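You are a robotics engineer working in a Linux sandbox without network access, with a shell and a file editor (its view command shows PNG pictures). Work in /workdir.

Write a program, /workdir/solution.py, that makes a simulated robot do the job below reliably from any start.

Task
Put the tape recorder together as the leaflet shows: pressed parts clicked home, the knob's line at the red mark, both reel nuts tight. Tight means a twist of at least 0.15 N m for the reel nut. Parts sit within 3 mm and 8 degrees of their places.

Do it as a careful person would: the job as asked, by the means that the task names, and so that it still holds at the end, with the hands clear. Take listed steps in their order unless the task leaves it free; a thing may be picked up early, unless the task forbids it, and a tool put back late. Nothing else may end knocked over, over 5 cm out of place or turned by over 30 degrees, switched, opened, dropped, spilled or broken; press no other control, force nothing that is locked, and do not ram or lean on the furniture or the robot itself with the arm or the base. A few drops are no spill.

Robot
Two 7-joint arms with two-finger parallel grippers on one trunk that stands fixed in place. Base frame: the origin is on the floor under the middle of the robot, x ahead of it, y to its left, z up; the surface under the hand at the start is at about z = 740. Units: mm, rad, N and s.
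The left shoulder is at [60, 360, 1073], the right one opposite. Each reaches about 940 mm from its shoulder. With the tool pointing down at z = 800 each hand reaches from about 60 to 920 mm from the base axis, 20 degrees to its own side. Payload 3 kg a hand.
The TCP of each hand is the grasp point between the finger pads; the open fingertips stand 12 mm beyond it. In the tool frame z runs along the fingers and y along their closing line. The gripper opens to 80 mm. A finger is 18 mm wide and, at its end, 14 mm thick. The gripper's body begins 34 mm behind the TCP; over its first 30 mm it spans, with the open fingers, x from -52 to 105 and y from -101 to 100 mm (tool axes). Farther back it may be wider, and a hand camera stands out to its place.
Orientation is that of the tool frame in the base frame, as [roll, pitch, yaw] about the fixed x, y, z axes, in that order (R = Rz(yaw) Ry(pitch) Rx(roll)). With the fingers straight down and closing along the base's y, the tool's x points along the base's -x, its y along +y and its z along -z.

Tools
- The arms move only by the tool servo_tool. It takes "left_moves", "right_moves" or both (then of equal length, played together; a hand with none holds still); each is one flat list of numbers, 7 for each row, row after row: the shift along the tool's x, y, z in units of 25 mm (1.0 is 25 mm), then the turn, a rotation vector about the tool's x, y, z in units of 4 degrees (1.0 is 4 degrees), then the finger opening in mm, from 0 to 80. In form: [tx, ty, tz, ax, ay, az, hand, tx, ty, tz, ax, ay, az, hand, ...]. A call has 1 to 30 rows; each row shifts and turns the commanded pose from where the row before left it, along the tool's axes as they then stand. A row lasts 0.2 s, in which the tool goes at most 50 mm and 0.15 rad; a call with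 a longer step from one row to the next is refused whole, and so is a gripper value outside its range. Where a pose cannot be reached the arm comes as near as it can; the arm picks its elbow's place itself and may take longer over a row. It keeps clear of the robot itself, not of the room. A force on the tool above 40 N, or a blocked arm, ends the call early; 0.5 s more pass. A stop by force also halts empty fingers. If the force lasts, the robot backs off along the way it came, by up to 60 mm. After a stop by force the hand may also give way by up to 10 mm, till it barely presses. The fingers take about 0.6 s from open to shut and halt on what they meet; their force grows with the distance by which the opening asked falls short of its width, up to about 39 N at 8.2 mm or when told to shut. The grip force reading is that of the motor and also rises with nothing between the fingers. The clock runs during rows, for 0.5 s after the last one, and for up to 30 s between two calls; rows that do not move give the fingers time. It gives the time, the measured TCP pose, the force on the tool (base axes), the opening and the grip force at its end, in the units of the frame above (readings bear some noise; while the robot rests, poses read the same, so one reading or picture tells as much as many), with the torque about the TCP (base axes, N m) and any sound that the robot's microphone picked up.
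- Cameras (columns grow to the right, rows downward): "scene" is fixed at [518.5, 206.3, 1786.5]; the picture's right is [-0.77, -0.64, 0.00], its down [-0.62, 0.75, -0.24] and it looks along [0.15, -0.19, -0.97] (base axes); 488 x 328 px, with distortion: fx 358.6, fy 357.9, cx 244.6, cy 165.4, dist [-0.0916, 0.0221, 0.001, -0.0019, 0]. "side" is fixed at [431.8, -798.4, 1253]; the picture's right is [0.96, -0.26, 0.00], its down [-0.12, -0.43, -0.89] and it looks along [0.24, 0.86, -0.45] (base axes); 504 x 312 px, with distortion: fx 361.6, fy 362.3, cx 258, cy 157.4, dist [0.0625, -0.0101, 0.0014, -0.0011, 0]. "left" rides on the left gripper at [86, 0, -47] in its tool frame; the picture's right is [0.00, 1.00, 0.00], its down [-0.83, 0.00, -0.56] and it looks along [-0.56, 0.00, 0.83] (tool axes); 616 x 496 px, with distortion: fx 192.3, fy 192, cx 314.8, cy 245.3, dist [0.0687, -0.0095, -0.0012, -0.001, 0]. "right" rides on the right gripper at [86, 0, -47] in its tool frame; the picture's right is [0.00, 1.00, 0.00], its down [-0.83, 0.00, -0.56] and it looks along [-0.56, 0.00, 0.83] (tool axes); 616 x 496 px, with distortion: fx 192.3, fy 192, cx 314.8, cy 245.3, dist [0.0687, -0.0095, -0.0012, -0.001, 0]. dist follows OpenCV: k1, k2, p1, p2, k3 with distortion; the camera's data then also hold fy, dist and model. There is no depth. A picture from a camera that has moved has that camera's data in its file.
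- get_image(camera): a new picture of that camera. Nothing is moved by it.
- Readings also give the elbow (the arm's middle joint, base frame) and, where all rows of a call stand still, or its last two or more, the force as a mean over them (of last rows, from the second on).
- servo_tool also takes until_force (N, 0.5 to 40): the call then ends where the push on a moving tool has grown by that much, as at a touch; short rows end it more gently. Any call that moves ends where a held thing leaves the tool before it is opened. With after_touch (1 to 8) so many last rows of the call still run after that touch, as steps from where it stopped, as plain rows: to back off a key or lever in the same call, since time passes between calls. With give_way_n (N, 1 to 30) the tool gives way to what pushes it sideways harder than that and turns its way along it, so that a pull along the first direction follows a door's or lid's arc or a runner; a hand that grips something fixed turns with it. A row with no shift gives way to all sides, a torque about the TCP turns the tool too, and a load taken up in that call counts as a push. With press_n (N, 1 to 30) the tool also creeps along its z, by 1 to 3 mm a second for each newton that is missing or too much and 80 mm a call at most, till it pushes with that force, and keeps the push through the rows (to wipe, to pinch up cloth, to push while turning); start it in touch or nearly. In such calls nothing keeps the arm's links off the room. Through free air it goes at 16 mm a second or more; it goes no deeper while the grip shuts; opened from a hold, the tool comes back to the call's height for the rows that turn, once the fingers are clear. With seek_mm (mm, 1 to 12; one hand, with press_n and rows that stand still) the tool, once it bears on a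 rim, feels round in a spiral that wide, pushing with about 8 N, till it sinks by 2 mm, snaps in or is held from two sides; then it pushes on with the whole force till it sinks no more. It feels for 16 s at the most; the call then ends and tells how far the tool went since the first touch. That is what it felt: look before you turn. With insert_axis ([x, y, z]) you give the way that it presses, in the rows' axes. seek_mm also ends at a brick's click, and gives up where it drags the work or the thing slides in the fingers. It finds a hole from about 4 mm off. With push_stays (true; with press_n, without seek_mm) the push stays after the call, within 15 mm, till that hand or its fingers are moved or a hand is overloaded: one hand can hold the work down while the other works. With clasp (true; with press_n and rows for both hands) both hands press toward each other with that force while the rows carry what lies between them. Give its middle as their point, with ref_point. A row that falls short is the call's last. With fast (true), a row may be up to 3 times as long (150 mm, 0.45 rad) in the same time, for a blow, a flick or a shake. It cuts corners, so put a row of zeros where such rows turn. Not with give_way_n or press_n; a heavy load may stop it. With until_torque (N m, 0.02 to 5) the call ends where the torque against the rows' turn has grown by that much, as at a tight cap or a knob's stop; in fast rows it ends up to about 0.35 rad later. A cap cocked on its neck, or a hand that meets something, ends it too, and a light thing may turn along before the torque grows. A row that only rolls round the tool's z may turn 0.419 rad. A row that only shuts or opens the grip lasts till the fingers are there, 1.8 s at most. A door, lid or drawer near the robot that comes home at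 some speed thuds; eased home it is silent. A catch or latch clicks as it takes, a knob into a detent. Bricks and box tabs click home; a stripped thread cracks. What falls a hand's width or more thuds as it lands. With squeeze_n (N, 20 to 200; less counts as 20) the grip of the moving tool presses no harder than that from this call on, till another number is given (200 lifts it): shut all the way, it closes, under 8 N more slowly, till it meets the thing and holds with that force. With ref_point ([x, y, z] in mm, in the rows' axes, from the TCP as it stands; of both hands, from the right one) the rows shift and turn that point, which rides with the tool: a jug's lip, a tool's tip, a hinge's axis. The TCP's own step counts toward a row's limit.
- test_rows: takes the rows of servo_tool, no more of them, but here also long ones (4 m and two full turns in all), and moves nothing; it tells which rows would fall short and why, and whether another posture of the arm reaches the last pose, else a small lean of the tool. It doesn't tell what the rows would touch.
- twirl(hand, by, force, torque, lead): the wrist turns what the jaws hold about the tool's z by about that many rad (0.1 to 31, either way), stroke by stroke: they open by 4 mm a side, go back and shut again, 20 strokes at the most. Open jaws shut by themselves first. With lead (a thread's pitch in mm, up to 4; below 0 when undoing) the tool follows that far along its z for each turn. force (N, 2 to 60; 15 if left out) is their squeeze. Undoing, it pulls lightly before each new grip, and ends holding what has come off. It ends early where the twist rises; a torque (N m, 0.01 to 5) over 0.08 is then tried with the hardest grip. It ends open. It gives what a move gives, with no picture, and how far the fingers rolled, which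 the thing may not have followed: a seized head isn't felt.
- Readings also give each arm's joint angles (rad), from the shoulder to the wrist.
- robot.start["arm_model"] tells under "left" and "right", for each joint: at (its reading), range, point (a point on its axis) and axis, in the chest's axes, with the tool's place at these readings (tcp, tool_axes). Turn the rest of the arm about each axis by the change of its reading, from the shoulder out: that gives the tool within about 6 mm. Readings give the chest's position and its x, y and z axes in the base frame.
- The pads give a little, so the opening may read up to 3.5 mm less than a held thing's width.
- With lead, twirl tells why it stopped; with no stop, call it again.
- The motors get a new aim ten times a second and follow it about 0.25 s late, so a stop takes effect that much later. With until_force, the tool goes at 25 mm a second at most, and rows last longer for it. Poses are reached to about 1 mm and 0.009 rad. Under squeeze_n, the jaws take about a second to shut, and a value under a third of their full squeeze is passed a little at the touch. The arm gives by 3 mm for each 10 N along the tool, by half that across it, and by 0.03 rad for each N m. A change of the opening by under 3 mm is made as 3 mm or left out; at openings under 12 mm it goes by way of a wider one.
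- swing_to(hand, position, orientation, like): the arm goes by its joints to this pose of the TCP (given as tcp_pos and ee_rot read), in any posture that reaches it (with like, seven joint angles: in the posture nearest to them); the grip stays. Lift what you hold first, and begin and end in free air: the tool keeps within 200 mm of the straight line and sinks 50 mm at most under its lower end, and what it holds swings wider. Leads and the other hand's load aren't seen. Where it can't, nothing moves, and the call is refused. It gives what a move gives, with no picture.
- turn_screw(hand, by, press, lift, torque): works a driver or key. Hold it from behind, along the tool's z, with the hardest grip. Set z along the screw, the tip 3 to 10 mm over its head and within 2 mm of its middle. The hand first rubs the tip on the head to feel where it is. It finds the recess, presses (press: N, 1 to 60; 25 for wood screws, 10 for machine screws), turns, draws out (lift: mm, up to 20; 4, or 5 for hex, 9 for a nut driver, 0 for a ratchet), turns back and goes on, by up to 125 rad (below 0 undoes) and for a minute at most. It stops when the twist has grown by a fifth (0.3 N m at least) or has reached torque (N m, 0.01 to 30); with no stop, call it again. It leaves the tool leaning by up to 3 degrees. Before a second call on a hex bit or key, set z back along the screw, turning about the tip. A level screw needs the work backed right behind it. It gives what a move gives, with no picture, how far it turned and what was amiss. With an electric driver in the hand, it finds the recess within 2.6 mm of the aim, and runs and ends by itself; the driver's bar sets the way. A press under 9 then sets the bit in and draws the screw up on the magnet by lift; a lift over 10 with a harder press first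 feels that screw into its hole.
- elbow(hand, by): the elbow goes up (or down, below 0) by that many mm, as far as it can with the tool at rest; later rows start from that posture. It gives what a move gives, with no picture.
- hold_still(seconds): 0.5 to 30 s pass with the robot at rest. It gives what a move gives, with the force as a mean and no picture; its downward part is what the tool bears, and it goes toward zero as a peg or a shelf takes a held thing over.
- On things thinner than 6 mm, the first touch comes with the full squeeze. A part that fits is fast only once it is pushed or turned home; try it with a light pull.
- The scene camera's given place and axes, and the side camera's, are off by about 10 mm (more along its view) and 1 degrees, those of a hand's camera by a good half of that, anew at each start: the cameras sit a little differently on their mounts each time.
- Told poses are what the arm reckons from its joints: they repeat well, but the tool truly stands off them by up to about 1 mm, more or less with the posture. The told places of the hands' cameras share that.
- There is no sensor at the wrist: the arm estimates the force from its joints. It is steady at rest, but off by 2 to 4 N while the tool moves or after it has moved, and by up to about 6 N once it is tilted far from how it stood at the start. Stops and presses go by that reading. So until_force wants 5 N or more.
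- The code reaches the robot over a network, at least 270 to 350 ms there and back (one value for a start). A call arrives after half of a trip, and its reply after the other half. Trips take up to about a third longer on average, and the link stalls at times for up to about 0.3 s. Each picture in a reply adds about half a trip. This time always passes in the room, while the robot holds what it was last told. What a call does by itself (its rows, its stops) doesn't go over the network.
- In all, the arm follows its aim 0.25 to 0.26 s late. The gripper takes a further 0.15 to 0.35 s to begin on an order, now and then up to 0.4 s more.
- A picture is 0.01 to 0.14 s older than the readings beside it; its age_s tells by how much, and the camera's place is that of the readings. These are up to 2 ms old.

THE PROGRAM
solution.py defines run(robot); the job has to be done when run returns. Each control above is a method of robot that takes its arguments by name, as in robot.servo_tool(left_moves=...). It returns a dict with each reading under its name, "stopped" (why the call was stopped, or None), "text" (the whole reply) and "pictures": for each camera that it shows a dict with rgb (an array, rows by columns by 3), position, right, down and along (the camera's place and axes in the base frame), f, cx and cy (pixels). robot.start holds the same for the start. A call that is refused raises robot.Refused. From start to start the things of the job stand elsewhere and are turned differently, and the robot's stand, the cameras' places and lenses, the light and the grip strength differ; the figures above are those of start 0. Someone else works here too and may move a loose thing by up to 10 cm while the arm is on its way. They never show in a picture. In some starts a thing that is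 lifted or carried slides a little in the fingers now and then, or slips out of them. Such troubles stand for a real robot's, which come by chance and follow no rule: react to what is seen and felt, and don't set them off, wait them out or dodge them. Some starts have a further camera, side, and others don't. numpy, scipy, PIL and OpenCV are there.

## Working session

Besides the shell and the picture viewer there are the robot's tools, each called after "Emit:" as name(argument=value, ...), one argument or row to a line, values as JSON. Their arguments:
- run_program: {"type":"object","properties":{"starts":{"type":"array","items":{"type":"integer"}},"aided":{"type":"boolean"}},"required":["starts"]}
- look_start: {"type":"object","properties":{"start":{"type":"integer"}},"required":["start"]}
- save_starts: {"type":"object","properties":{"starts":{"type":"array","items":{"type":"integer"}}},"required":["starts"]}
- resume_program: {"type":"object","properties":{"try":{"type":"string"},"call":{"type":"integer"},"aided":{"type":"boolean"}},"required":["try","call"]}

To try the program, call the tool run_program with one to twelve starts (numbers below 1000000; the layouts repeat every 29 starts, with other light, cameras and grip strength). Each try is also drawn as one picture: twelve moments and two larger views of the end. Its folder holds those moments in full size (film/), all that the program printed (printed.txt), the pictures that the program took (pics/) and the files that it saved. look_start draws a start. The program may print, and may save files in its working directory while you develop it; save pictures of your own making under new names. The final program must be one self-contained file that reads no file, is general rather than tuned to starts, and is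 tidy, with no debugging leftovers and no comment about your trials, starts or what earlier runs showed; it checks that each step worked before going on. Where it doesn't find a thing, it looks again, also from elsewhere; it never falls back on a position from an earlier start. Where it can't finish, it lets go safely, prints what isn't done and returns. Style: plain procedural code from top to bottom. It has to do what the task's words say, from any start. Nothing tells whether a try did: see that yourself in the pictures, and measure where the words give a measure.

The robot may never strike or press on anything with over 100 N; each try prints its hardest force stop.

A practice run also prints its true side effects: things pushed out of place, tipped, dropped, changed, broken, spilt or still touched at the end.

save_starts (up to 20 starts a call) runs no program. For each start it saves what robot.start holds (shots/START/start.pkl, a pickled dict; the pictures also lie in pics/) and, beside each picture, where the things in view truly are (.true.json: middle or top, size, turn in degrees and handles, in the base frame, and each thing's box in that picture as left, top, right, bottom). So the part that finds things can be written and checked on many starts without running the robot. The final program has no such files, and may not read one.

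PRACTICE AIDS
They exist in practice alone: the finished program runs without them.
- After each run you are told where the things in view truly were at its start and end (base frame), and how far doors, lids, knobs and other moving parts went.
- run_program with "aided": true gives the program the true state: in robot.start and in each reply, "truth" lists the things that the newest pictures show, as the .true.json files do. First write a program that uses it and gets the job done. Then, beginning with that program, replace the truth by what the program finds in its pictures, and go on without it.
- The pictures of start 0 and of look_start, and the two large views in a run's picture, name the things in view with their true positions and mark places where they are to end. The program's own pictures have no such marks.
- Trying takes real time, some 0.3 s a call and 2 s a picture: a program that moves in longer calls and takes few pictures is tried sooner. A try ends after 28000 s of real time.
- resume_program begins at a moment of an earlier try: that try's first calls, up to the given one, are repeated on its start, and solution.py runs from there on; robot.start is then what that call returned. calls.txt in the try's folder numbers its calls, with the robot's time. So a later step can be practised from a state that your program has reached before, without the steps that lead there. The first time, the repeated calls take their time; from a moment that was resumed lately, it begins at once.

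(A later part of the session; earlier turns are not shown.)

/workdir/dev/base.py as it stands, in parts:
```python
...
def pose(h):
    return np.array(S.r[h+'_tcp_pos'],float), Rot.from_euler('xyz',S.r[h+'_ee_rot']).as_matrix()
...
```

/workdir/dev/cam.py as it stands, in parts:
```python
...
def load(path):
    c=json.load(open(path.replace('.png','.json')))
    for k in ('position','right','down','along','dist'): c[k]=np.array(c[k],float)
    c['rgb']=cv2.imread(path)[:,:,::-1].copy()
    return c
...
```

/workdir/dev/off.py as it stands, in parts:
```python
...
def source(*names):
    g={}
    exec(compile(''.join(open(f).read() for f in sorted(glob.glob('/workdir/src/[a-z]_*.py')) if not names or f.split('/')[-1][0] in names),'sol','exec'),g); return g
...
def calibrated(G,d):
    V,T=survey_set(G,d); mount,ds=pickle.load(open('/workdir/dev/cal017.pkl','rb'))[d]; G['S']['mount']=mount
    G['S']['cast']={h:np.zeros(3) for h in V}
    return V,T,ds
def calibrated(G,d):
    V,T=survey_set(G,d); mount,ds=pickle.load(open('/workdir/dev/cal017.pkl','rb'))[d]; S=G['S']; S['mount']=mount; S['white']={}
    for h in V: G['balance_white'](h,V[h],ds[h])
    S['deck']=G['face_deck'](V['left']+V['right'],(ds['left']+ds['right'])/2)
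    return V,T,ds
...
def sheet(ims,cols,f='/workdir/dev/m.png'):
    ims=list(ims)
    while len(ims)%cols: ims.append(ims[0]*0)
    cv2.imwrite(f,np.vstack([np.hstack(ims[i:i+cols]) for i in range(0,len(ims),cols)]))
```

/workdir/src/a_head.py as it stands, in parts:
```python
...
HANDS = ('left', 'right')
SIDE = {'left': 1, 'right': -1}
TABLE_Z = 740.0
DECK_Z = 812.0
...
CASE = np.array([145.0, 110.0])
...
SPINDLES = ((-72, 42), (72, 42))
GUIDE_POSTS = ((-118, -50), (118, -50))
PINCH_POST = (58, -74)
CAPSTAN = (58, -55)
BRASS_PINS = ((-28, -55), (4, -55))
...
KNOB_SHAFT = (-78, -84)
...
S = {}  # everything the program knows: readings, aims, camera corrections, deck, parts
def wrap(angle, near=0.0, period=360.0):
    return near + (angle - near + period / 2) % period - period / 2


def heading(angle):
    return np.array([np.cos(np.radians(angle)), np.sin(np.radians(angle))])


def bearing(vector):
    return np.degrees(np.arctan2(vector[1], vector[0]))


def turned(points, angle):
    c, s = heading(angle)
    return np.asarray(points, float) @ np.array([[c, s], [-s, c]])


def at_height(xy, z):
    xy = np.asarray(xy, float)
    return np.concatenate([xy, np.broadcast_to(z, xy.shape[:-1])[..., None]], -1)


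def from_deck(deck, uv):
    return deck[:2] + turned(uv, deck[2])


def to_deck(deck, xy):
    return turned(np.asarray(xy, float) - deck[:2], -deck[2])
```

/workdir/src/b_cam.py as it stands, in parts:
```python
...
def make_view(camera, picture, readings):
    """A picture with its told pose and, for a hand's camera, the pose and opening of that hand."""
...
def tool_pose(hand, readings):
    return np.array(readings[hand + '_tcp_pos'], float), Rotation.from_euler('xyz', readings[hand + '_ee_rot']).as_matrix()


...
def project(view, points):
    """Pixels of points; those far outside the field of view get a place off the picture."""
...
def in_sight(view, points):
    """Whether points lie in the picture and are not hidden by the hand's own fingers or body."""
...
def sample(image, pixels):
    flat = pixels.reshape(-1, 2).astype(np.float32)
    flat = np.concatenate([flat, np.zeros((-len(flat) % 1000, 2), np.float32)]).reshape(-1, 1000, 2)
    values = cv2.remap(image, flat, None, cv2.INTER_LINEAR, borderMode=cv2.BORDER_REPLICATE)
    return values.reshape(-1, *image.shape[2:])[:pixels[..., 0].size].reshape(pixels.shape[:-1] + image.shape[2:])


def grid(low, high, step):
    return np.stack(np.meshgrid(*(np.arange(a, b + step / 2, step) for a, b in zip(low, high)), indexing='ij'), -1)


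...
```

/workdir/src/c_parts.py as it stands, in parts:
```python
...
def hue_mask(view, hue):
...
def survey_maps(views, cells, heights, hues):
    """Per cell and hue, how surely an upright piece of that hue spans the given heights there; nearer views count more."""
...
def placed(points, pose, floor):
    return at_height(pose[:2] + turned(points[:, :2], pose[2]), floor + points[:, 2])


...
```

```bash
cd /workdir; cat > src/d_move.py <<'E'


# ---------------------------------------------------------------- the arms
# A hand's attitude is a yaw (0: camera towards the robot) and a pitch about the closing line (above 0: camera lower).

SHOULDER = {hand: np.array([60.0, 360.0 * SIDE[hand], 1073.0]) for hand in HANDS}
TRAVEL_Z = 885.0


def tool_axes(yaw, pitch):
    return Rotation.from_euler('ZY', [yaw, -pitch], degrees=True).as_matrix() * [-1, 1, -1]


def middle_yaw(hand, xy):
    """The yaw at which the wrist is in the middle of its range."""
    return bearing(np.asarray(xy)[:2] - SHOULDER[hand][:2]) - 45 * SIDE[hand]


def spare_reach(hand, place, axes):
    along = axes[:, 2]
    wrist = place - 207 * along - SHOULDER[hand]
    return 712 - np.hypot(np.linalg.norm(np.cross(wrist, along)) - 88, wrist @ along)


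def tcp(hand):
    return tool_pose(hand, S['now'])[0]


def grip_width(hand):
    return S['now'][hand + '_grip_width']


def correct_aim(hand, share):
    """Rows add to the commanded pose, which can't be read: the pose reckoned for it is drawn towards the measured one."""
    aim, (place, axes) = S['aim'][hand], tool_pose(hand, S['now'])
    turn = Rotation.from_matrix(aim['axes'].T @ axes).as_rotvec()
    if np.linalg.norm(place - aim['place']) > 1.5 or np.linalg.norm(turn) > 0.015:
        share = 1.0
    aim['place'] = aim['place'] + share * (place - aim['place'])
    aim['axes'] = aim['axes'] @ Rotation.from_rotvec(share * turn).as_matrix()
    if share == 1:
        aim['yaw'] = wrap(bearing(axes[:, 1]) - 90, middle_yaw(hand, place))
        aim['pitch'] = np.degrees(np.arcsin(-axes[2, 0]))


def begin(robot):
    S.update(robot=robot, now=robot.start, aim={}, mount={}, white={}, decks={}, parts=[], held={})
    for hand in HANDS:
        place, axes = tool_pose(hand, robot.start)
        S['aim'][hand] = dict(place=place, axes=axes, grip=80.0)
        S['mount'][hand] = np.zeros(6)
        correct_aim(hand, 1)


def rows_to(hand, place, yaw=None, pitch=None, grip=None, step=45.0, count=1):
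    """Rows from the hand's aim to a new one."""
    old = S['aim'][hand]
    new = dict(place=np.array(place, float), yaw=old['yaw'] if yaw is None else yaw,
               pitch=old['pitch'] if pitch is None else pitch, grip=old['grip'] if grip is None else float(grip))
    turn = np.hypot(new['yaw'] - old['yaw'], new['pitch'] - old['pitch'])
    turn += np.degrees(Rotation.from_matrix(old['axes'].T @ tool_axes(old['yaw'], old['pitch'])).magnitude())
    count = max(count, int(np.ceil(max(np.linalg.norm(new['place'] - old['place']) / step, turn / 7.5))))
    slant = Rotation.from_matrix(tool_axes(old['yaw'], old['pitch']).T @ old['axes']).as_rotvec()
    rows, last, last_axes = [], old['place'], old['axes']
    for share in np.arange(1, count + 1) / count:
        place, yaw, pitch = (old[key] + share * (new[key] - old[key]) for key in ('place', 'yaw', 'pitch'))
        axes = tool_axes(yaw, pitch) @ Rotation.from_rotvec((1 - share) * slant).as_matrix()
        rows.append([*((place - last) @ last_axes / 25), *(Rotation.from_matrix(last_axes.T @ axes).as_rotvec(degrees=True) / 4), new['grip']])
        last, last_axes = place, axes
    S['aim'][hand] = dict(new, axes=last_axes)
    return rows


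def still_rows(hand, count=1):
    return [[0] * 6 + [S['aim'][hand]['grip']]] * count


def play(rows, **options):
    """Plays each hand's rows; tells whether all of them were gone through."""
    count = max(len(r) for r in rows.values())
    rows = {hand: r + still_rows(hand, count - len(r)) for hand, r in rows.items()}
    for first in range(0, count, 30):
        moves = {hand + '_moves': [float(v) for row in r[first:first + 30] for v in row] for hand, r in rows.items()}
        S['now'] = S['robot'].servo_tool(**moves, **options)
        trace(rows, options)
        if S['now']['stopped'] or 'out of reach' in S['now']['text']:
            for hand in rows if 'until_force' in options else HANDS:
                correct_aim(hand, 1)
            return False
    return True


def go(hand, place, yaw=None, pitch=None, grip=None, step=45.0, **options):
    return play({hand: rows_to(hand, place, yaw, pitch, grip, step)}, **options)


def travel_rows(hand, place, yaw, pitch, grip=None, height=TRAVEL_Z, step=45.0):
    """Up to the given height, across, and down to the place."""
    start, rows = S['aim'][hand]['place'], []
    if start[2] < height - 1:
        rows += rows_to(hand, at_height(start[:2], height), step=step * 0.6) + still_rows(hand)
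    rows += rows_to(hand, at_height(place[:2], max(place[2], height)), yaw, pitch, grip, step)
    if place[2] < height - 1:
        rows += still_rows(hand) + rows_to(hand, place, step=step * 0.5)
    return rows + still_rows(hand)


def travel(hand, place, yaw, pitch=0, grip=None, height=TRAVEL_Z, step=45.0):
    """Moves one hand through free air, after the other one has made room; tells whether it arrived."""
    other = HANDS[hand == 'left']
    if np.linalg.norm(S['aim'][other]['place'] - rest_place(other)) > 30:
        rest(other)
    arrived = play({hand: travel_rows(hand, place, yaw, pitch, grip, height, step)})
    correct_aim(hand, 0.3)
    return arrived


def travel_both(goals, grip=None, height=TRAVEL_Z):
    arrived = play({hand: travel_rows(hand, *goal, grip, height) for hand, goal in goals.items()})
    for hand in goals:
        correct_aim(hand, 0.3)
    return arrived


def rest_place(hand):
    return np.array([470.0, 400.0 * SIDE[hand], 990.0])


def rest(*hands):
    travel_both({hand: (rest_place(hand), 0, 0) for hand in hands}, height=TRAVEL_Z + 15)


def settle(hand, xy):
    """Takes out most of what friction in the joints leaves between the tool and its place."""
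    for _ in range(2):
        miss = xy - tcp(hand)[:2]
        if np.linalg.norm(miss) > 0.4:
            go(hand, S['aim'][hand]['place'] + at_height(0.8 * miss, 0))


def set_grip(hand, opening):
    S['aim'][hand]['grip'] = float(opening)
    play({hand: still_rows(hand)})
    return grip_width(hand)


def lower(hand, z, force=8, step=4.0):
    """Goes straight down; tells whether it got there without a touch."""
    xy = S['aim'][hand]['place'][:2]
    free = go(hand, at_height(xy, z), step=step, until_force=force)
    S['aim'][hand]['place'][:2] = xy
    return free


def press(hand, force, **options):
    """Pushes straight down with this force; tells whether something clicked."""
    play({hand: still_rows(hand, 5)}, press_n=force, **options)
    correct_aim(hand, 1)
    return 'snap' in S['now']['text']


def ease_off(hand):
    """Takes back the push that the arm's give keeps up after pressing."""
    for _ in range(4):
        push = S['now'][hand + '_force'][2]
        if push < 3.5:
            break
        go(hand, S['aim'][hand]['place'] + [0, 0, 0.45 * push], step=5)
    correct_aim(hand, 1)


def look(hand):
    return make_view(hand, S['robot'].get_image(camera=hand)['pictures'][hand], S['now'])
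E
cat > src/e_plan.py <<'E'


# ---------------------------------------------------------------- room for the hand

GRIP_RISE = 13.7  # the TCP's height over the surface that a part is taken from
REEL_GRIP = 59.0  # the radius at which a reel is taken by its rim


def map_room(views):
    """Finds the bare table, its front edge, and points of everything on it that is neither the deck nor a part."""
    step = 5.0
    cells = grid((420, S['deck'][1] - 560), (1060, S['deck'][1] + 560), step)
    levels = TABLE_Z + np.array([0, 10, 25, 40, 55, 70, 85])
    open_air = np.zeros((len(levels), *cells.shape[:2]))
    for view in views:
        ground = (hue_mask(view, 'wood') + hue_mask(view, 'plain')) * (hue_mask(view, 'dark') < 0.8)
        for level, z in enumerate(levels):
            points = at_height(cells, z)
            open_air[level] += in_sight(view, points) * (sample(ground, project(view, points)) > 0.9)
    known = deck_gap(S['deck'], cells) < 15
    for part in S['parts']:
        known |= np.linalg.norm(cells - part['pose'][:2], axis=-1) < KINDS[part['kind']][2] / 2 + 9
    wood = survey_maps(views, cells, [TABLE_Z], {'wood'})['wood'] > 0.6
    bare = ndimage.binary_opening(wood & (open_air[0] >= 2) | known, iterations=2)
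    middle = np.abs(cells[0, :, 1] - S['deck'][1]) < 300
    S['edge'] = float(np.median(cells[bare.argmax(0), 0, 0][middle]))
    on_table = cells[..., 0] > S['edge']
    solid = np.cumprod(open_air == 0, 0).astype(bool) & ~known & on_table & (deck_gap(S['deck'], cells) > 25)
    skin = solid & ~ndimage.binary_erosion(solid, border_value=0)
    S['room'] = np.concatenate([at_height(cells[mask], z + 10) for mask, z in zip(skin, levels)])
    S['spots'] = at_height(cells, ndimage.distance_transform_edt(bare & on_table) * step).reshape(-1, 3)


def deck_gap(deck, xy):
    return np.max(np.abs(to_deck(deck, xy)) - CASE, -1)


def deck_points(deck):
    uv = grid(-CASE, CASE, 5).reshape(-1, 2)
    wall = uv[np.max(np.abs(uv) - CASE, 1) > -1]
    points = [at_height(uv, DECK_Z)] + [at_height(wall, z) for z in np.arange(TABLE_Z + 12, DECK_Z, 15)]
    for places, height in ((SPINDLES, 32), (GUIDE_POSTS + (PINCH_POST,), 22), ((CAPSTAN,), 15), ((KNOB_SHAFT,), 12), (BRASS_PINS, 9)):
        points += [at_height(np.add(place, 3.5 * heading(np.arange(0, 360, 60)).T), DECK_Z + height) for place in places]
    points = np.concatenate(points)
    return at_height(from_deck(deck, points[:, :2]), points[:, 2])


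def part_points(part):
    _, _, length, width, height = KINDS[part['kind']]
    if part['kind'] in BOXES:
        front = 10 if part['kind'] == 'head block' else 0
        top = grid((-length / 2, -width / 2 - front), (length / 2, width / 2), width / 6).reshape(-1, 2)
    else:
        top = np.concatenate([r * heading(np.arange(0, 360, 230 / r)).T for r in np.arange(length / 2, 1, -6)])
    return placed(at_height(top, height), part['pose'], part['floor'])


def obstacles(near, skip=(), decks=None):
    """Points of all that stands within the hand's span of a place."""
    points = [S['room']] + [deck_points(deck) for deck in decks or [S['deck']]]
    points = np.concatenate(points + [part_points(p) for p in S['parts'] if not any(p is s for s in skip)])
    return points[np.linalg.norm(points[:, :2] - near[:2], axis=1) < 190]


def clearance(points, place, axes, opening):
    """The least distance from points to the fingers, the gripper's body, its motor and its camera."""
    x, y, z = ((points - place) @ axes).T
    y, gap = np.abs(y), opening / 2
    boxes = ((-9, 9, gap, gap + 14, 12), (-10, 10, gap, gap + 36, -13), (-21, 21, -1, 101, -34), (-52, 0, -20, 20, -42), (0, 112, -28, 28, -41))
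    return min(np.max([x0 - x, x - x1, y0 - y, y - y1, z - z1], 0).min(initial=50) for x0, x1, y0, y1, z1 in boxes)


def grip_rise(pitch):
    return GRIP_RISE + 12 * (np.cos(np.radians(pitch)) - 1) + 9 * np.sin(np.radians(abs(pitch)))


def rate_pose(hand, points, place, yaw, pitch, opening):
    """The yaw within the wrist's range, the clearance and the merit of a hand pose; None if the arm can't take it."""
    twist = wrap(yaw - middle_yaw(hand, place))
    axes = tool_axes(yaw, pitch)
    reach = spare_reach(hand, place, axes)
    if abs(twist) > 148 or reach < 0:
        return None
    room = clearance(points, place, axes, opening)
    merit = min(room, 10) + 0.1 * min(room, 30) + 0.1 * min(reach, 25) - abs(twist) / 100 - abs(pitch) / 8
    return middle_yaw(hand, place) + twist, room, merit


def holds(part, to_mount):
    """Ways to hold a part: the hand's yaw less the part's heading, the TCP in the part's frame, the width and the opening."""
    kind = part['kind']
    _, _, length, width, _ = KINDS[kind]
    if kind in REELS:
        return [(window + flip, REEL_GRIP * heading(window), 8.5, 15) for window in (60, 180, 300) for flip in (-90, 90)]
    if kind in BOXES:
        ways = [(turn, np.zeros(2), length, length + 12) for turn in (-90, 90)]
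        if kind == 'head cover':
            ways += [(turn, np.zeros(2), width, width + 12) for turn in (0, 180)]
        elif not to_mount:
            ways += [(turn, np.array([0, -4.5]), 21, 33) for turn in (0, 180)]
        return ways
    return [(turn, np.zeros(2), length - 1, length + 11) for turn in range(0, 360, 10)]


def rate_holds(hand, part, pose, floor, points, pitch=0, to_mount=False):
    """Each way to hold a part with this pose, as a hand pose with its rating, or None."""
    rated = []
    for turn, offset, width, opening in holds(part, to_mount):
        place = at_height(pose[:2] + turned(offset, pose[2]), floor + grip_rise(pitch))
        rating = rate_pose(hand, points, place, pose[2] + turn, pitch, opening)
        rated.append(rating and dict(hand=hand, place=place, yaw=rating[0], pitch=pitch, room=rating[1], merit=rating[2],
                                     turn=turn, offset=offset, width=width, opening=opening))
    return rated


def site_headings(part, site):
    """The headings that a part may end with at its site."""
    period = {'head block': 360, 'speed knob': 360, 'head cover': 180}.get(part['kind'], 120 if part['kind'] in REELS else 30)
    return S['deck'][2] + site['turn'] + np.arange(0, 360, period)


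def plan_mount(part, site, hands=HANDS, decks=None):
    """The best upright hold with which one hand can take a part and put it on its site, or None."""
    deck = decks[-1] if decks else S['deck']
    xy = from_deck(deck, site['uv'])
    here, there = obstacles(part['pose'], [part], decks), obstacles(xy, [part] + site.get('over', []), [deck])
    there = there[np.linalg.norm(there[:, :2] - xy, axis=1) > KINDS[part['kind']][3] / 2]
    best = None
    for hand in hands:
        takes = rate_holds(hand, part, part['pose'], part['floor'], here, to_mount=True)
        if not any(take and take['room'] > 1.5 for take in takes):
            continue
        for angle in site_headings(part, site) + deck[2] - S['deck'][2]:
            for take, put in zip(takes, rate_holds(hand, part, np.r_[xy, angle], site['seat'], there, to_mount=True)):
                if take and put and min(take['room'], put['room']) > 1.5:
                    merit = take['merit'] + put['merit'] - abs(take['yaw'] - put['yaw']) / 200
                    if best is None or merit > best['merit']:
                        best = dict(take, merit=merit, end_yaw=put['yaw'], end_heading=angle)
    return best


def best_take(part, hands=HANDS, pitches=(0,), decks=None):
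    points = obstacles(part['pose'], [part], decks)
    takes = [t for hand in hands for pitch in pitches for t in rate_holds(hand, part, part['pose'], part['floor'], points, pitch) if t]
    return max(takes, key=lambda t: t['merit'], default=None)


def plan_shift(part, site, decks):
    """A hold and a free spot on the table from which the part can be mounted without barring the way to another one."""
    kind, here = part['kind'], obstacles(part['pose'], [part])
    radius = KINDS[kind][2] / 2
    others = [p for p in S['parts'] if p is not part and p['floor'] == TABLE_Z]
    spots = S['spots'][S['spots'][:, 2] > radius + 9]
    gap = np.min([deck_gap(deck, spots[:, :2]) - max(radius + 12, 56) for deck in decks], 0)
    for other in others:
        gap = np.minimum(gap, np.linalg.norm(spots[:, :2] - other['pose'][:2], axis=1) - radius - KINDS[other['kind']][2] / 2 - 8)
    spots = spots[(gap > 0) & (spots[:, 0] > S['edge'] + radius + 15)]
    spots = spots[np.argsort(spots[:, 0] + 0.15 * np.abs(spots[:, 1] - part['pose'][1]) - 0.2 * np.abs(spots[:, 1] - S['deck'][1]))]
    takes = {(hand, pitch): rate_holds(hand, part, part['pose'], part['floor'], here, pitch) for hand in HANDS for pitch in (0, 15, -30, -45)}
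    roomiest = max([t['room'] for ts in takes.values() for t in ts if t], default=-99)
    for margin in (7, 4.5, 2.5):
        usable = [[t for t in ts if t and t['room'] > max(min(margin, roomiest - 1), 1)] for ts in takes.values()]
        usable = sorted([max(ts, key=lambda t: t['merit']) for ts in usable if ts], key=lambda t: -t['merit'])
        tried = np.zeros((0, 2))
        for xy in spots[:, :2]:
            if len(tried) and np.linalg.norm(tried - xy, axis=1).min() < 9:
                continue
            tried = np.r_[tried, [xy]]
            if plan := plan_spot(part, site, xy, usable, decks, margin):
                return plan
    return None


def plan_spot(part, site, xy, takes, decks, margin):
    points = None
    for take in takes:
        hand, pitch, options = take['hand'], take['pitch'], []
        if np.linalg.norm(xy - SHOULDER[hand][:2]) > 850:
            continue
        points = obstacles(xy, [part], decks) if points is None else points
        for angle in np.arange(0, 360, 15) - take['turn']:
            place = at_height(xy + turned(take['offset'], angle), TABLE_Z + grip_rise(pitch))
            rating = rate_pose(hand, points, place, angle + take['turn'], pitch, take['opening'])
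            if rating and rating[1] > margin:
                options.append((rating[2] - abs(rating[0] - take['yaw']) / 100, angle, rating[0]))
        for _, angle, yaw in sorted(options, reverse=True)[:3 if part['kind'] in BOXES + REELS else 1]:
            before = dict(part)
            near = [p for p in S['parts'] if p is not part and p['floor'] == TABLE_Z and np.linalg.norm(p['pose'][:2] - xy) < 110]
            rooms = [(best_take(p, decks=decks) or {}).get('room', -99) for p in near]
            part.update(pose=np.r_[xy, angle], floor=TABLE_Z)
            later = plan_mount(part, site, decks=decks)
            fine = later and later['room'] > margin and all(
                (best_take(p, decks=decks) or {}).get('room', -99) >= min(margin, room - 0.5) for p, room in zip(near, rooms))
            part.update(before)
            if fine:
                return dict(take, end_yaw=yaw, end_heading=angle, spot=xy)
    return None
E
cat > src/f_job.py <<'E'


# ---------------------------------------------------------------- the job

def leaflet():
    """The steps in their order: where a part goes, its heading against u, the height of its seat and of what it slides onto."""
    def site(kind, uv, seat, entry, turn=0, click=False):
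        return dict(kind=kind, uv=uv, seat=DECK_Z + seat, entry=DECK_Z + entry, turn=turn, click=click)

    return [site('head block', BLOCK_SITE, 0, 8.5, click=True),
            site('speed knob', KNOB_SHAFT, 1.5, 12, turn=90, click=True),
            site('head cover', COVER_SITE, 0, 19, click=True),
            site('pinch roller', PINCH_POST, 0, 22),
            *(site('guide roller', post, 0, 22) for post in GUIDE_POSTS),
            *(site('roller cap', post, 14.3, 22, click=True) for post in (PINCH_POST, *GUIDE_POSTS)),
            *(site('reel platter', spindle, 0, 32) for spindle in SPINDLES),
            site('full reel', SPINDLES[0], 10, 32, turn=90),
            site('empty reel', SPINDLES[1], 10, 32, turn=90),
            *(site('reel nut', spindle, 21.5, 32) for spindle in SPINDLES)]


def deck_goal():
    """Where the deck has to stand for the arms to reach all its sites from straight above."""
    goal = np.array([max(S['edge'] + 160, 680), S['deck'][1], wrap(90, S['deck'][2], 180)])
    sites = np.array([site['uv'] for site in S['sites']])
    while goal[0] > S['edge'] + 125 and np.min([np.linalg.norm(from_deck(goal, sites) - SHOULDER[h][:2], axis=1) for h in HANDS], 0).max() > 775:
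        goal[0] -= 5
    return goal


def in_lane(part, goal):
    radius = KINDS[part['kind']][2] / 2
    swept = min(deck_gap(S['deck'] + share * (goal - S['deck']), part['pose'][:2]) for share in np.linspace(0.1, 1, 10))
    return swept < radius + 8 or part['kind'] not in REELS and deck_gap(goal, part['pose'][:2]) < 56


def give_sites():
    """Pairs like parts and like sites from left to right."""
    for kind in KINDS:
        parts = sorted((p for p in S['parts'] if p['kind'] == kind), key=lambda p: p['pose'][1])
        sites = sorted((s for s in S['sites'] if s['kind'] == kind), key=lambda s: from_deck(S['deck'], s['uv'])[1])
        for part, site in zip(parts, sites):
            part['site'], site['part'] = site, part
E
sed -i "s/^HEAD_SITE = .*/BLOCK_SITE = (-12, -53.6)\nCOVER_SITE = (-12, -58.2)/" src/a_head.py
cat > dev/v3.py <<'E'
from off import *
G=source(*'abcdef'); S=G['S']; ims=[]; cand={**pickle.load(open('cand0.pkl','rb'))}
def draw(goal,moves):
    y0=S['deck'][1]; im=np.full((560,900,3),255,np.uint8); P=lambda p:(int(450-(p[1]-y0)),int(1030-p[0]))
    for s in S['spots']:
        if s[2]>0: cv2.circle(im,P(s),2,(200,230,245),-1)
    for p in S['room'][np.argsort(S['room'][:,2])]: cv2.circle(im,P(p),2,(255-int((p[2]-750)*3),0,int((p[2]-750)*3)),-1)
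    for d in (S['deck'],goal): cv2.polylines(im,[np.int32([P(G['from_deck'](d,np.array(c)*G['CASE'])) for c in ((1,1),(1,-1),(-1,-1),(-1,1))])],True,(0,0,0))
    for p in S['parts']:
        for q in G['part_points'](p): cv2.circle(im,P(q),1,(0,120,0),-1)
    for a,b in moves: cv2.arrowedLine(im,P(a),P(b),(0,0,255),1,tipLength=0.03)
    return cv2.resize(im,None,fx=.56,fy=.56,interpolation=cv2.INTER_AREA)
for d in sorted(glob.glob('/workdir/runs/017_*'))[int(sys.argv[1]):int(sys.argv[2])]:
    V,T,ds=calibrated(G,d); views=V['left']+V['right']; t0=time.time()
    S['parts']=[dict(kind=t['name'],floor=740.,pose=np.array([*t['centre'][:2],t['yaw']+(90 if t['name'] in('speed knob',*G['REELS']) else 0)])) for t in T if t['name'] in G['KINDS']]
    G['map_room'](views); S['sites']=G['leaflet'](); G['give_sites'](); goal=G['deck_goal'](); moves=[]; out=''
    for p in sorted([p for p in S['parts'] if G['in_lane'](p,goal)],key=lambda p:-G['KINDS'][p['kind']][2]):
        pl=G['plan_shift'](p,p['site'],[S['deck'],goal])
        if pl: moves.append((p['pose'].copy(),pl['spot'])); p['pose']=np.r_[pl['spot'],pl['end_heading']]; out+=' %s%d'%(pl['hand'][0],pl['pitch'])
        else: out+=' NONE:'+p['kind']
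    ims.append(draw(goal,moves)); S['deck']=goal; out+=' t%.0f |'%(time.time()-t0)
    for s in S['sites']:
        p=s['part']; s['over']=[q for q in S['parts'] if q['floor']>740 and q['kind']=='head block' and s['kind']=='head cover']; pl=G['plan_mount'](p,s)
        if not pl:
            sh=G['plan_shift'](p,s,[goal]); out+=' ['+p['kind']+(' %s%d]'%(sh['hand'][0],sh['pitch']) if sh else ' NONE]')
            if sh: p['pose']=np.r_[sh['spot'],sh['end_heading']]; pl=G['plan_mount'](p,s)
        if pl: out+=' %s%.0f'%(pl['hand'][0],pl['room'])
        p.update(pose=np.r_[G['from_deck'](goal,s['uv']),pl['end_heading'] if pl else 0],floor=s['seat'])
    print(d.split('start')[1],S['edge'],goal,len(S['room']),out,'t%.0f'%(time.time()-t0),flush=True)
sheet(ims,3,f'm{sys.argv[1]}.png')
E
cd dev; export OMP_NUM_THREADS=1; timeout 550 python v3.py 0 6 > o1.txt 2>&1 & timeout 550 python v3.py 6 12 > o2.txt 2>&1; wait; cat o1.txt o2.txt; python -c "
import cv2,numpy as np; cv2.imwrite('m.png',np.vstack([cv2.imread('m0.png'),cv2.imread('m6.png')]))"
```

```text
1 545.0 [705.    27.04 -90.  ] 3460  l0 r0 r-30 r0 r0 r0 t16 | l8 r11 r5 l10 l11 r27 r3 r10 r34 l17 r28 r10 l14 l23 r43 t18
10 550.0 [705.    78.91 -90.  ] 3649  r0 l0 r0 r0 l0 l0 r-30 t7 | [head block l0] l9 l11 r10 r15 l12 l12 [roller cap r-30] r11 l16 r13 l18 r14 [full reel r0] l24 l29 l16 r35 t10
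19 545.0 [705.    19.71 -90.  ] 3394  r0 l0 r0 r-30 l0 l0 r0 r0 t4 | r10 l11 r26 l29 l32 r17 r31 r10 r14 l26 r11 r33 l32 l30 r31 t5
21 545.0 [705.   -23.82 -90.  ] 2463  r-30 l0 r0 r0 l0 l0 r0 t4 | l28 r11 r30 l13 l11 l38 r11 l17 r15 l38 r28 [full reel r0] r8 [empty reel l-30] l50 l30 r25 t5
22 545.0 [705.    68.32 -90.  ] 3396  l15 l0 l0 r0 r0 r0 r-30 t4 | l9 r15 l8 l11 l8 r9 r11 l17 r32 l22 l11 [full reel r0] l25 l24 l32 r35 t5
25 550.0 [700.    71.65 -90.  ] 3082  l0 r0 l0 l0 l15 r0 l0 r-30 t5 | r23 r9 r13 l12 l15 l18 r13 l16 r24 l26 r28 [full reel r-30] l21 l27 l31 r35 t7
26 435.0 [680.   -93.16 -90.  ] 2540  r0 l0 r15 l-30 l0 r0 l0 r0 t2 | l24 r32 r20 r34 l26 r9 r30 r36 r18 l28 r50 r22 [empty reel l15] r7 l30 r35 t13
27 535.0 [695.   -43.75 -90.  ] 3120  r0 l0 l15 r0 l0 t2 | l17 r38 r28 l12 l22 l26 r21 l9 r17 l11 r37 [full reel NONE] l14 l29 r21 t3
3 537.5 [697.5   13.47 -90.  ] 3850  r0 r15 l0 r-30 l0 l-30 r-30 r0 t2 | l3 r15 r28 l15 l10 l32 r12 r17 r17 [reel platter l-45] l32 r32 [full reel NONE] l28 l14 r35 t4
5 420.0 [680.    65.24 -90.  ] 3926  NONE:head cover l0 l0 r0 l-30 r0 t2 | [head block l-30] r17 r4 [head cover NONE] r11 l11 l50 r14 r35 r24 [reel platter l-30] l50 l34 r27 l38 l34 r37 t5
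7 545.0 [670.   -54.18  90.  ] 2415  r0 l0 r0 r0 l0 r0 r-30 r15 r0 t6 | [head block l0] l8 r15 r27 r26 r10 l16 r10 r10 r10 l28 l31 r28 l41 r22 l35 t10
8 545.0 [705.   114.43 -90.  ] 3294  r0 l-30 l0 r0 l15 l0 r0 t3 | l10 l25 r22 l18 l16 r33 r26 l39 r28 l11 r27 [full reel r-30] l36 l11 l25 r15 t4
```

View /workdir/dev/m.png

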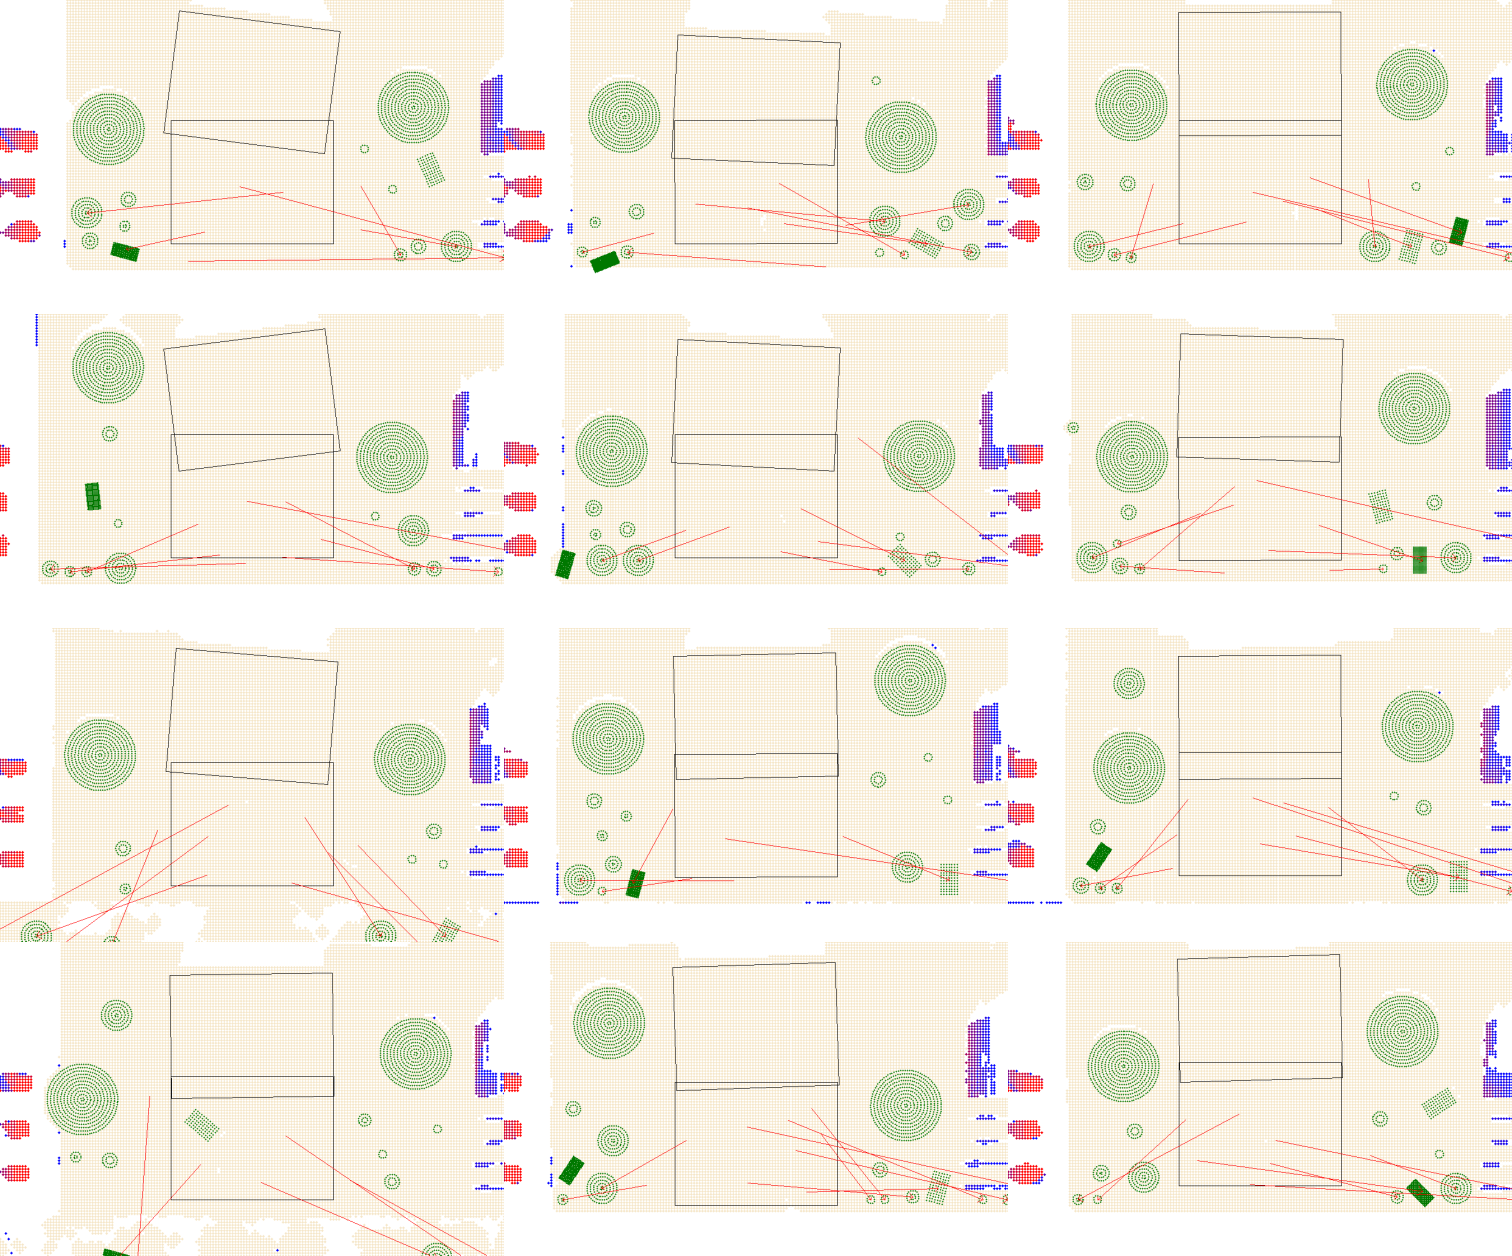

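```bash
cd /workdir; python - <<'E'
s=open('src/e_plan.py').read()
a=s.index("    known = deck_gap(S['deck'], cells) < 15"); b=s.index("def deck_gap")
s=s[:a]+'''    known = deck_gap(S['deck'], cells) < 25
    for part in S['parts']:
        known |= np.linalg.norm(cells - part['pose'][:2], axis=-1) < KINDS[part['kind']][2] / 2 + 14
    maps = survey_maps(views, cells, [TABLE_Z], {'wood', 'dark'})
    darkness = np.median(maps['dark'][:, np.abs(cells[0, :, 1] - S['deck'][1]) < 330], 1)
    S['edge'] = cells[np.argmax((darkness[:-2] - darkness[2:])[:60]) + 1, 0, 0]
    on_table = cells[..., 0] > S['edge']
    bare = (maps['wood'] > 0.6) & (maps['dark'] < 1.0) & (open_air[0] >= 2) & ndimage.binary_opening(maps['weight'] > 0.02, iterations=3)
    solid = np.cumprod(open_air == 0, 0).astype(bool) & ~known & on_table
    solid &= ndimage.uniform_filter(solid[0].astype(float), 5) > 0.13
    skin = solid & ~ndimage.binary_erosion(solid)
    S['room'] = np.concatenate([at_height(cells[mask], z + 10) for mask, z in zip(skin, levels)])
    S['spots'] = at_height(cells, ndimage.distance_transform_edt((bare | known) & on_table) * step).reshape(-1, 3)


'''+s[b:]
s=s.replace("for window in (60, 180, 300) for flip in (-90, 90)]","for middle in (60, 180, 300)\n                for window in (middle - 20, middle, middle + 20) for flip in (-90, 90)]")
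a=s.index("    spots = spots[(gap > 0)"); b=s.index("def plan_spot")
s=s[:a]+'''    spots = spots[(gap > 0) & (spots[:, 0] > S['edge'] + radius + 12), :2]
    spots = spots[np.argsort(np.linalg.norm(spots - part['pose'][:2], axis=1) + 4 * np.maximum(S['edge'] + 55 - spots[:, 0], 0))]
    spots = spots[np.sort(np.unique(spots // 10, axis=0, return_index=True)[1])]
    for pitch in (0, 15, -30, -45):
        takes = [[t for t in rate_holds(hand, part, part['pose'], part['floor'], here, pitch) if t and t['room'] > 1.5] for hand in HANDS]
        takes = sorted([max(ts, key=lambda t: t['merit']) for ts in takes if ts], key=lambda t: -t['merit'])
        for margin in (7, 4.5, 2.5):
            for xy in spots:
                if plan := plan_spot(part, site, xy, [t for t in takes if t['room'] > min(margin, takes[0]['room'] - 1)], decks, margin):
                    return plan
    return None


'''+s[b:]
s=s.replace("for angle in np.arange(0, 360, 15) - take['turn']:","for angle in np.arange(0, 360, 10) - take['turn']:")
open('src/e_plan.py','w').write(s)
E
cd dev; export OMP_NUM_THREADS=1; timeout 550 python v3.py 0 6 > o1.txt 2>&1 & timeout 550 python v3.py 6 12 > o2.txt 2>&1; wait; cat o1.txt o2.txt; python -c "
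import cv2,numpy as np; cv2.imwrite('m.png',np.vstack([cv2.imread('m0.png'),cv2.imread('m6.png')]))"
```

```text
1 545.0 [705.    27.04 -90.  ] 3442  l0 r0 r0 r0 l0 l0 t11 | r8 r8 r5 l16 l8 l15 r3 l8 r32 l14 r8 r10 l14 l23 r43 t13
10 545.0 [705.    78.91 -90.  ] 3642  r0 l0 r0 l0 l0 l0 l-30 t17 | l10 l11 r8 l13 l12 l8 [roller cap r-30] r7 l7 l9 l11 r28 [full reel r0] l14 l29 l16 r35 t24
19 545.0 [705.    19.71 -90.  ] 3386  r0 l0 r0 r0 l0 l0 r0 r0 t5 | r12 l8 r7 l29 l8 r12 r19 r9 r14 l8 r8 r33 l32 l30 r31 t6
21 545.0 [705.   -23.82 -90.  ] 2446  l15 r0 r0 r0 r0 l0 r0 t3 | l28 r7 l8 r8 l8 l7 r8 l17 r11 l38 r15 r22 [empty reel l-30] l9 l30 r30 t4
22 545.0 [705.    68.32 -90.  ] 3373  r0 l0 r0 r0 r0 l0 r-30 t7 | l12 r13 r8 l11 l17 r12 r8 l8 r12 l9 r13 r34 l26 l32 r35 t8
25 545.0 [700.    71.65 -90.  ] 3073  l0 r0 r0 l0 l15 r0 l0 r-30 t6 | r9 l9 r9 l13 l15 l9 r13 l8 r10 l8 r30 [full reel r0] r8 l27 l31 r35 t8
26 545.0 [705.   -93.16 -90.  ] 2462  r0 l0 r0 l15 r0 r0 l0 r0 t11 | l9 r15 r8 l9 l25 r32 r15 r8 r18 l9 r18 r21 [empty reel l0] r5 l30 r35 t28
27 545.0 [705.   -43.75 -90.  ] 3057  r0 l0 l15 l0 l0 t3 | l8 l8 r8 l11 l17 l20 r21 l32 r17 l10 r37 [full reel r-30] r31 l23 l29 r21 t5
3 545.0 [705.    13.47 -90.  ] 3806  r0 r15 l0 r15 l0 l-30 l-30 r0 t4 | l13 r10 r8 l8 l8 l13 r32 l32 r7 [reel platter l-45] l15 r8 r20 l28 l14 r35 t5
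5 545.0 [705.    65.24 -90.  ] 2950  NONE:head cover l0 l0 l0 l-30 r0 t14 | l8 r4 [head cover NONE] r9 l10 l8 r17 l10 r22 [reel platter l-30] l20 l8 r5 l19 l34 r37 t16
7 545.0 [670.   -54.18  90.  ] 2407  r0 l0 l0 r0 l0 r0 r-30 r0 r0 t5 | [head block l0] l11 r10 r15 l9 r10 l8 r10 r8 r19 l8 l31 r28 l32 r22 l35 t7
8 545.0 [705.   114.43 -90.  ] 3282  r0 l0 l0 r0 l0 l0 r0 t5 | l8 l11 r22 l18 l9 r11 r11 l17 r28 l11 r8 [full reel r0] l12 l11 l25 r15 t13
```

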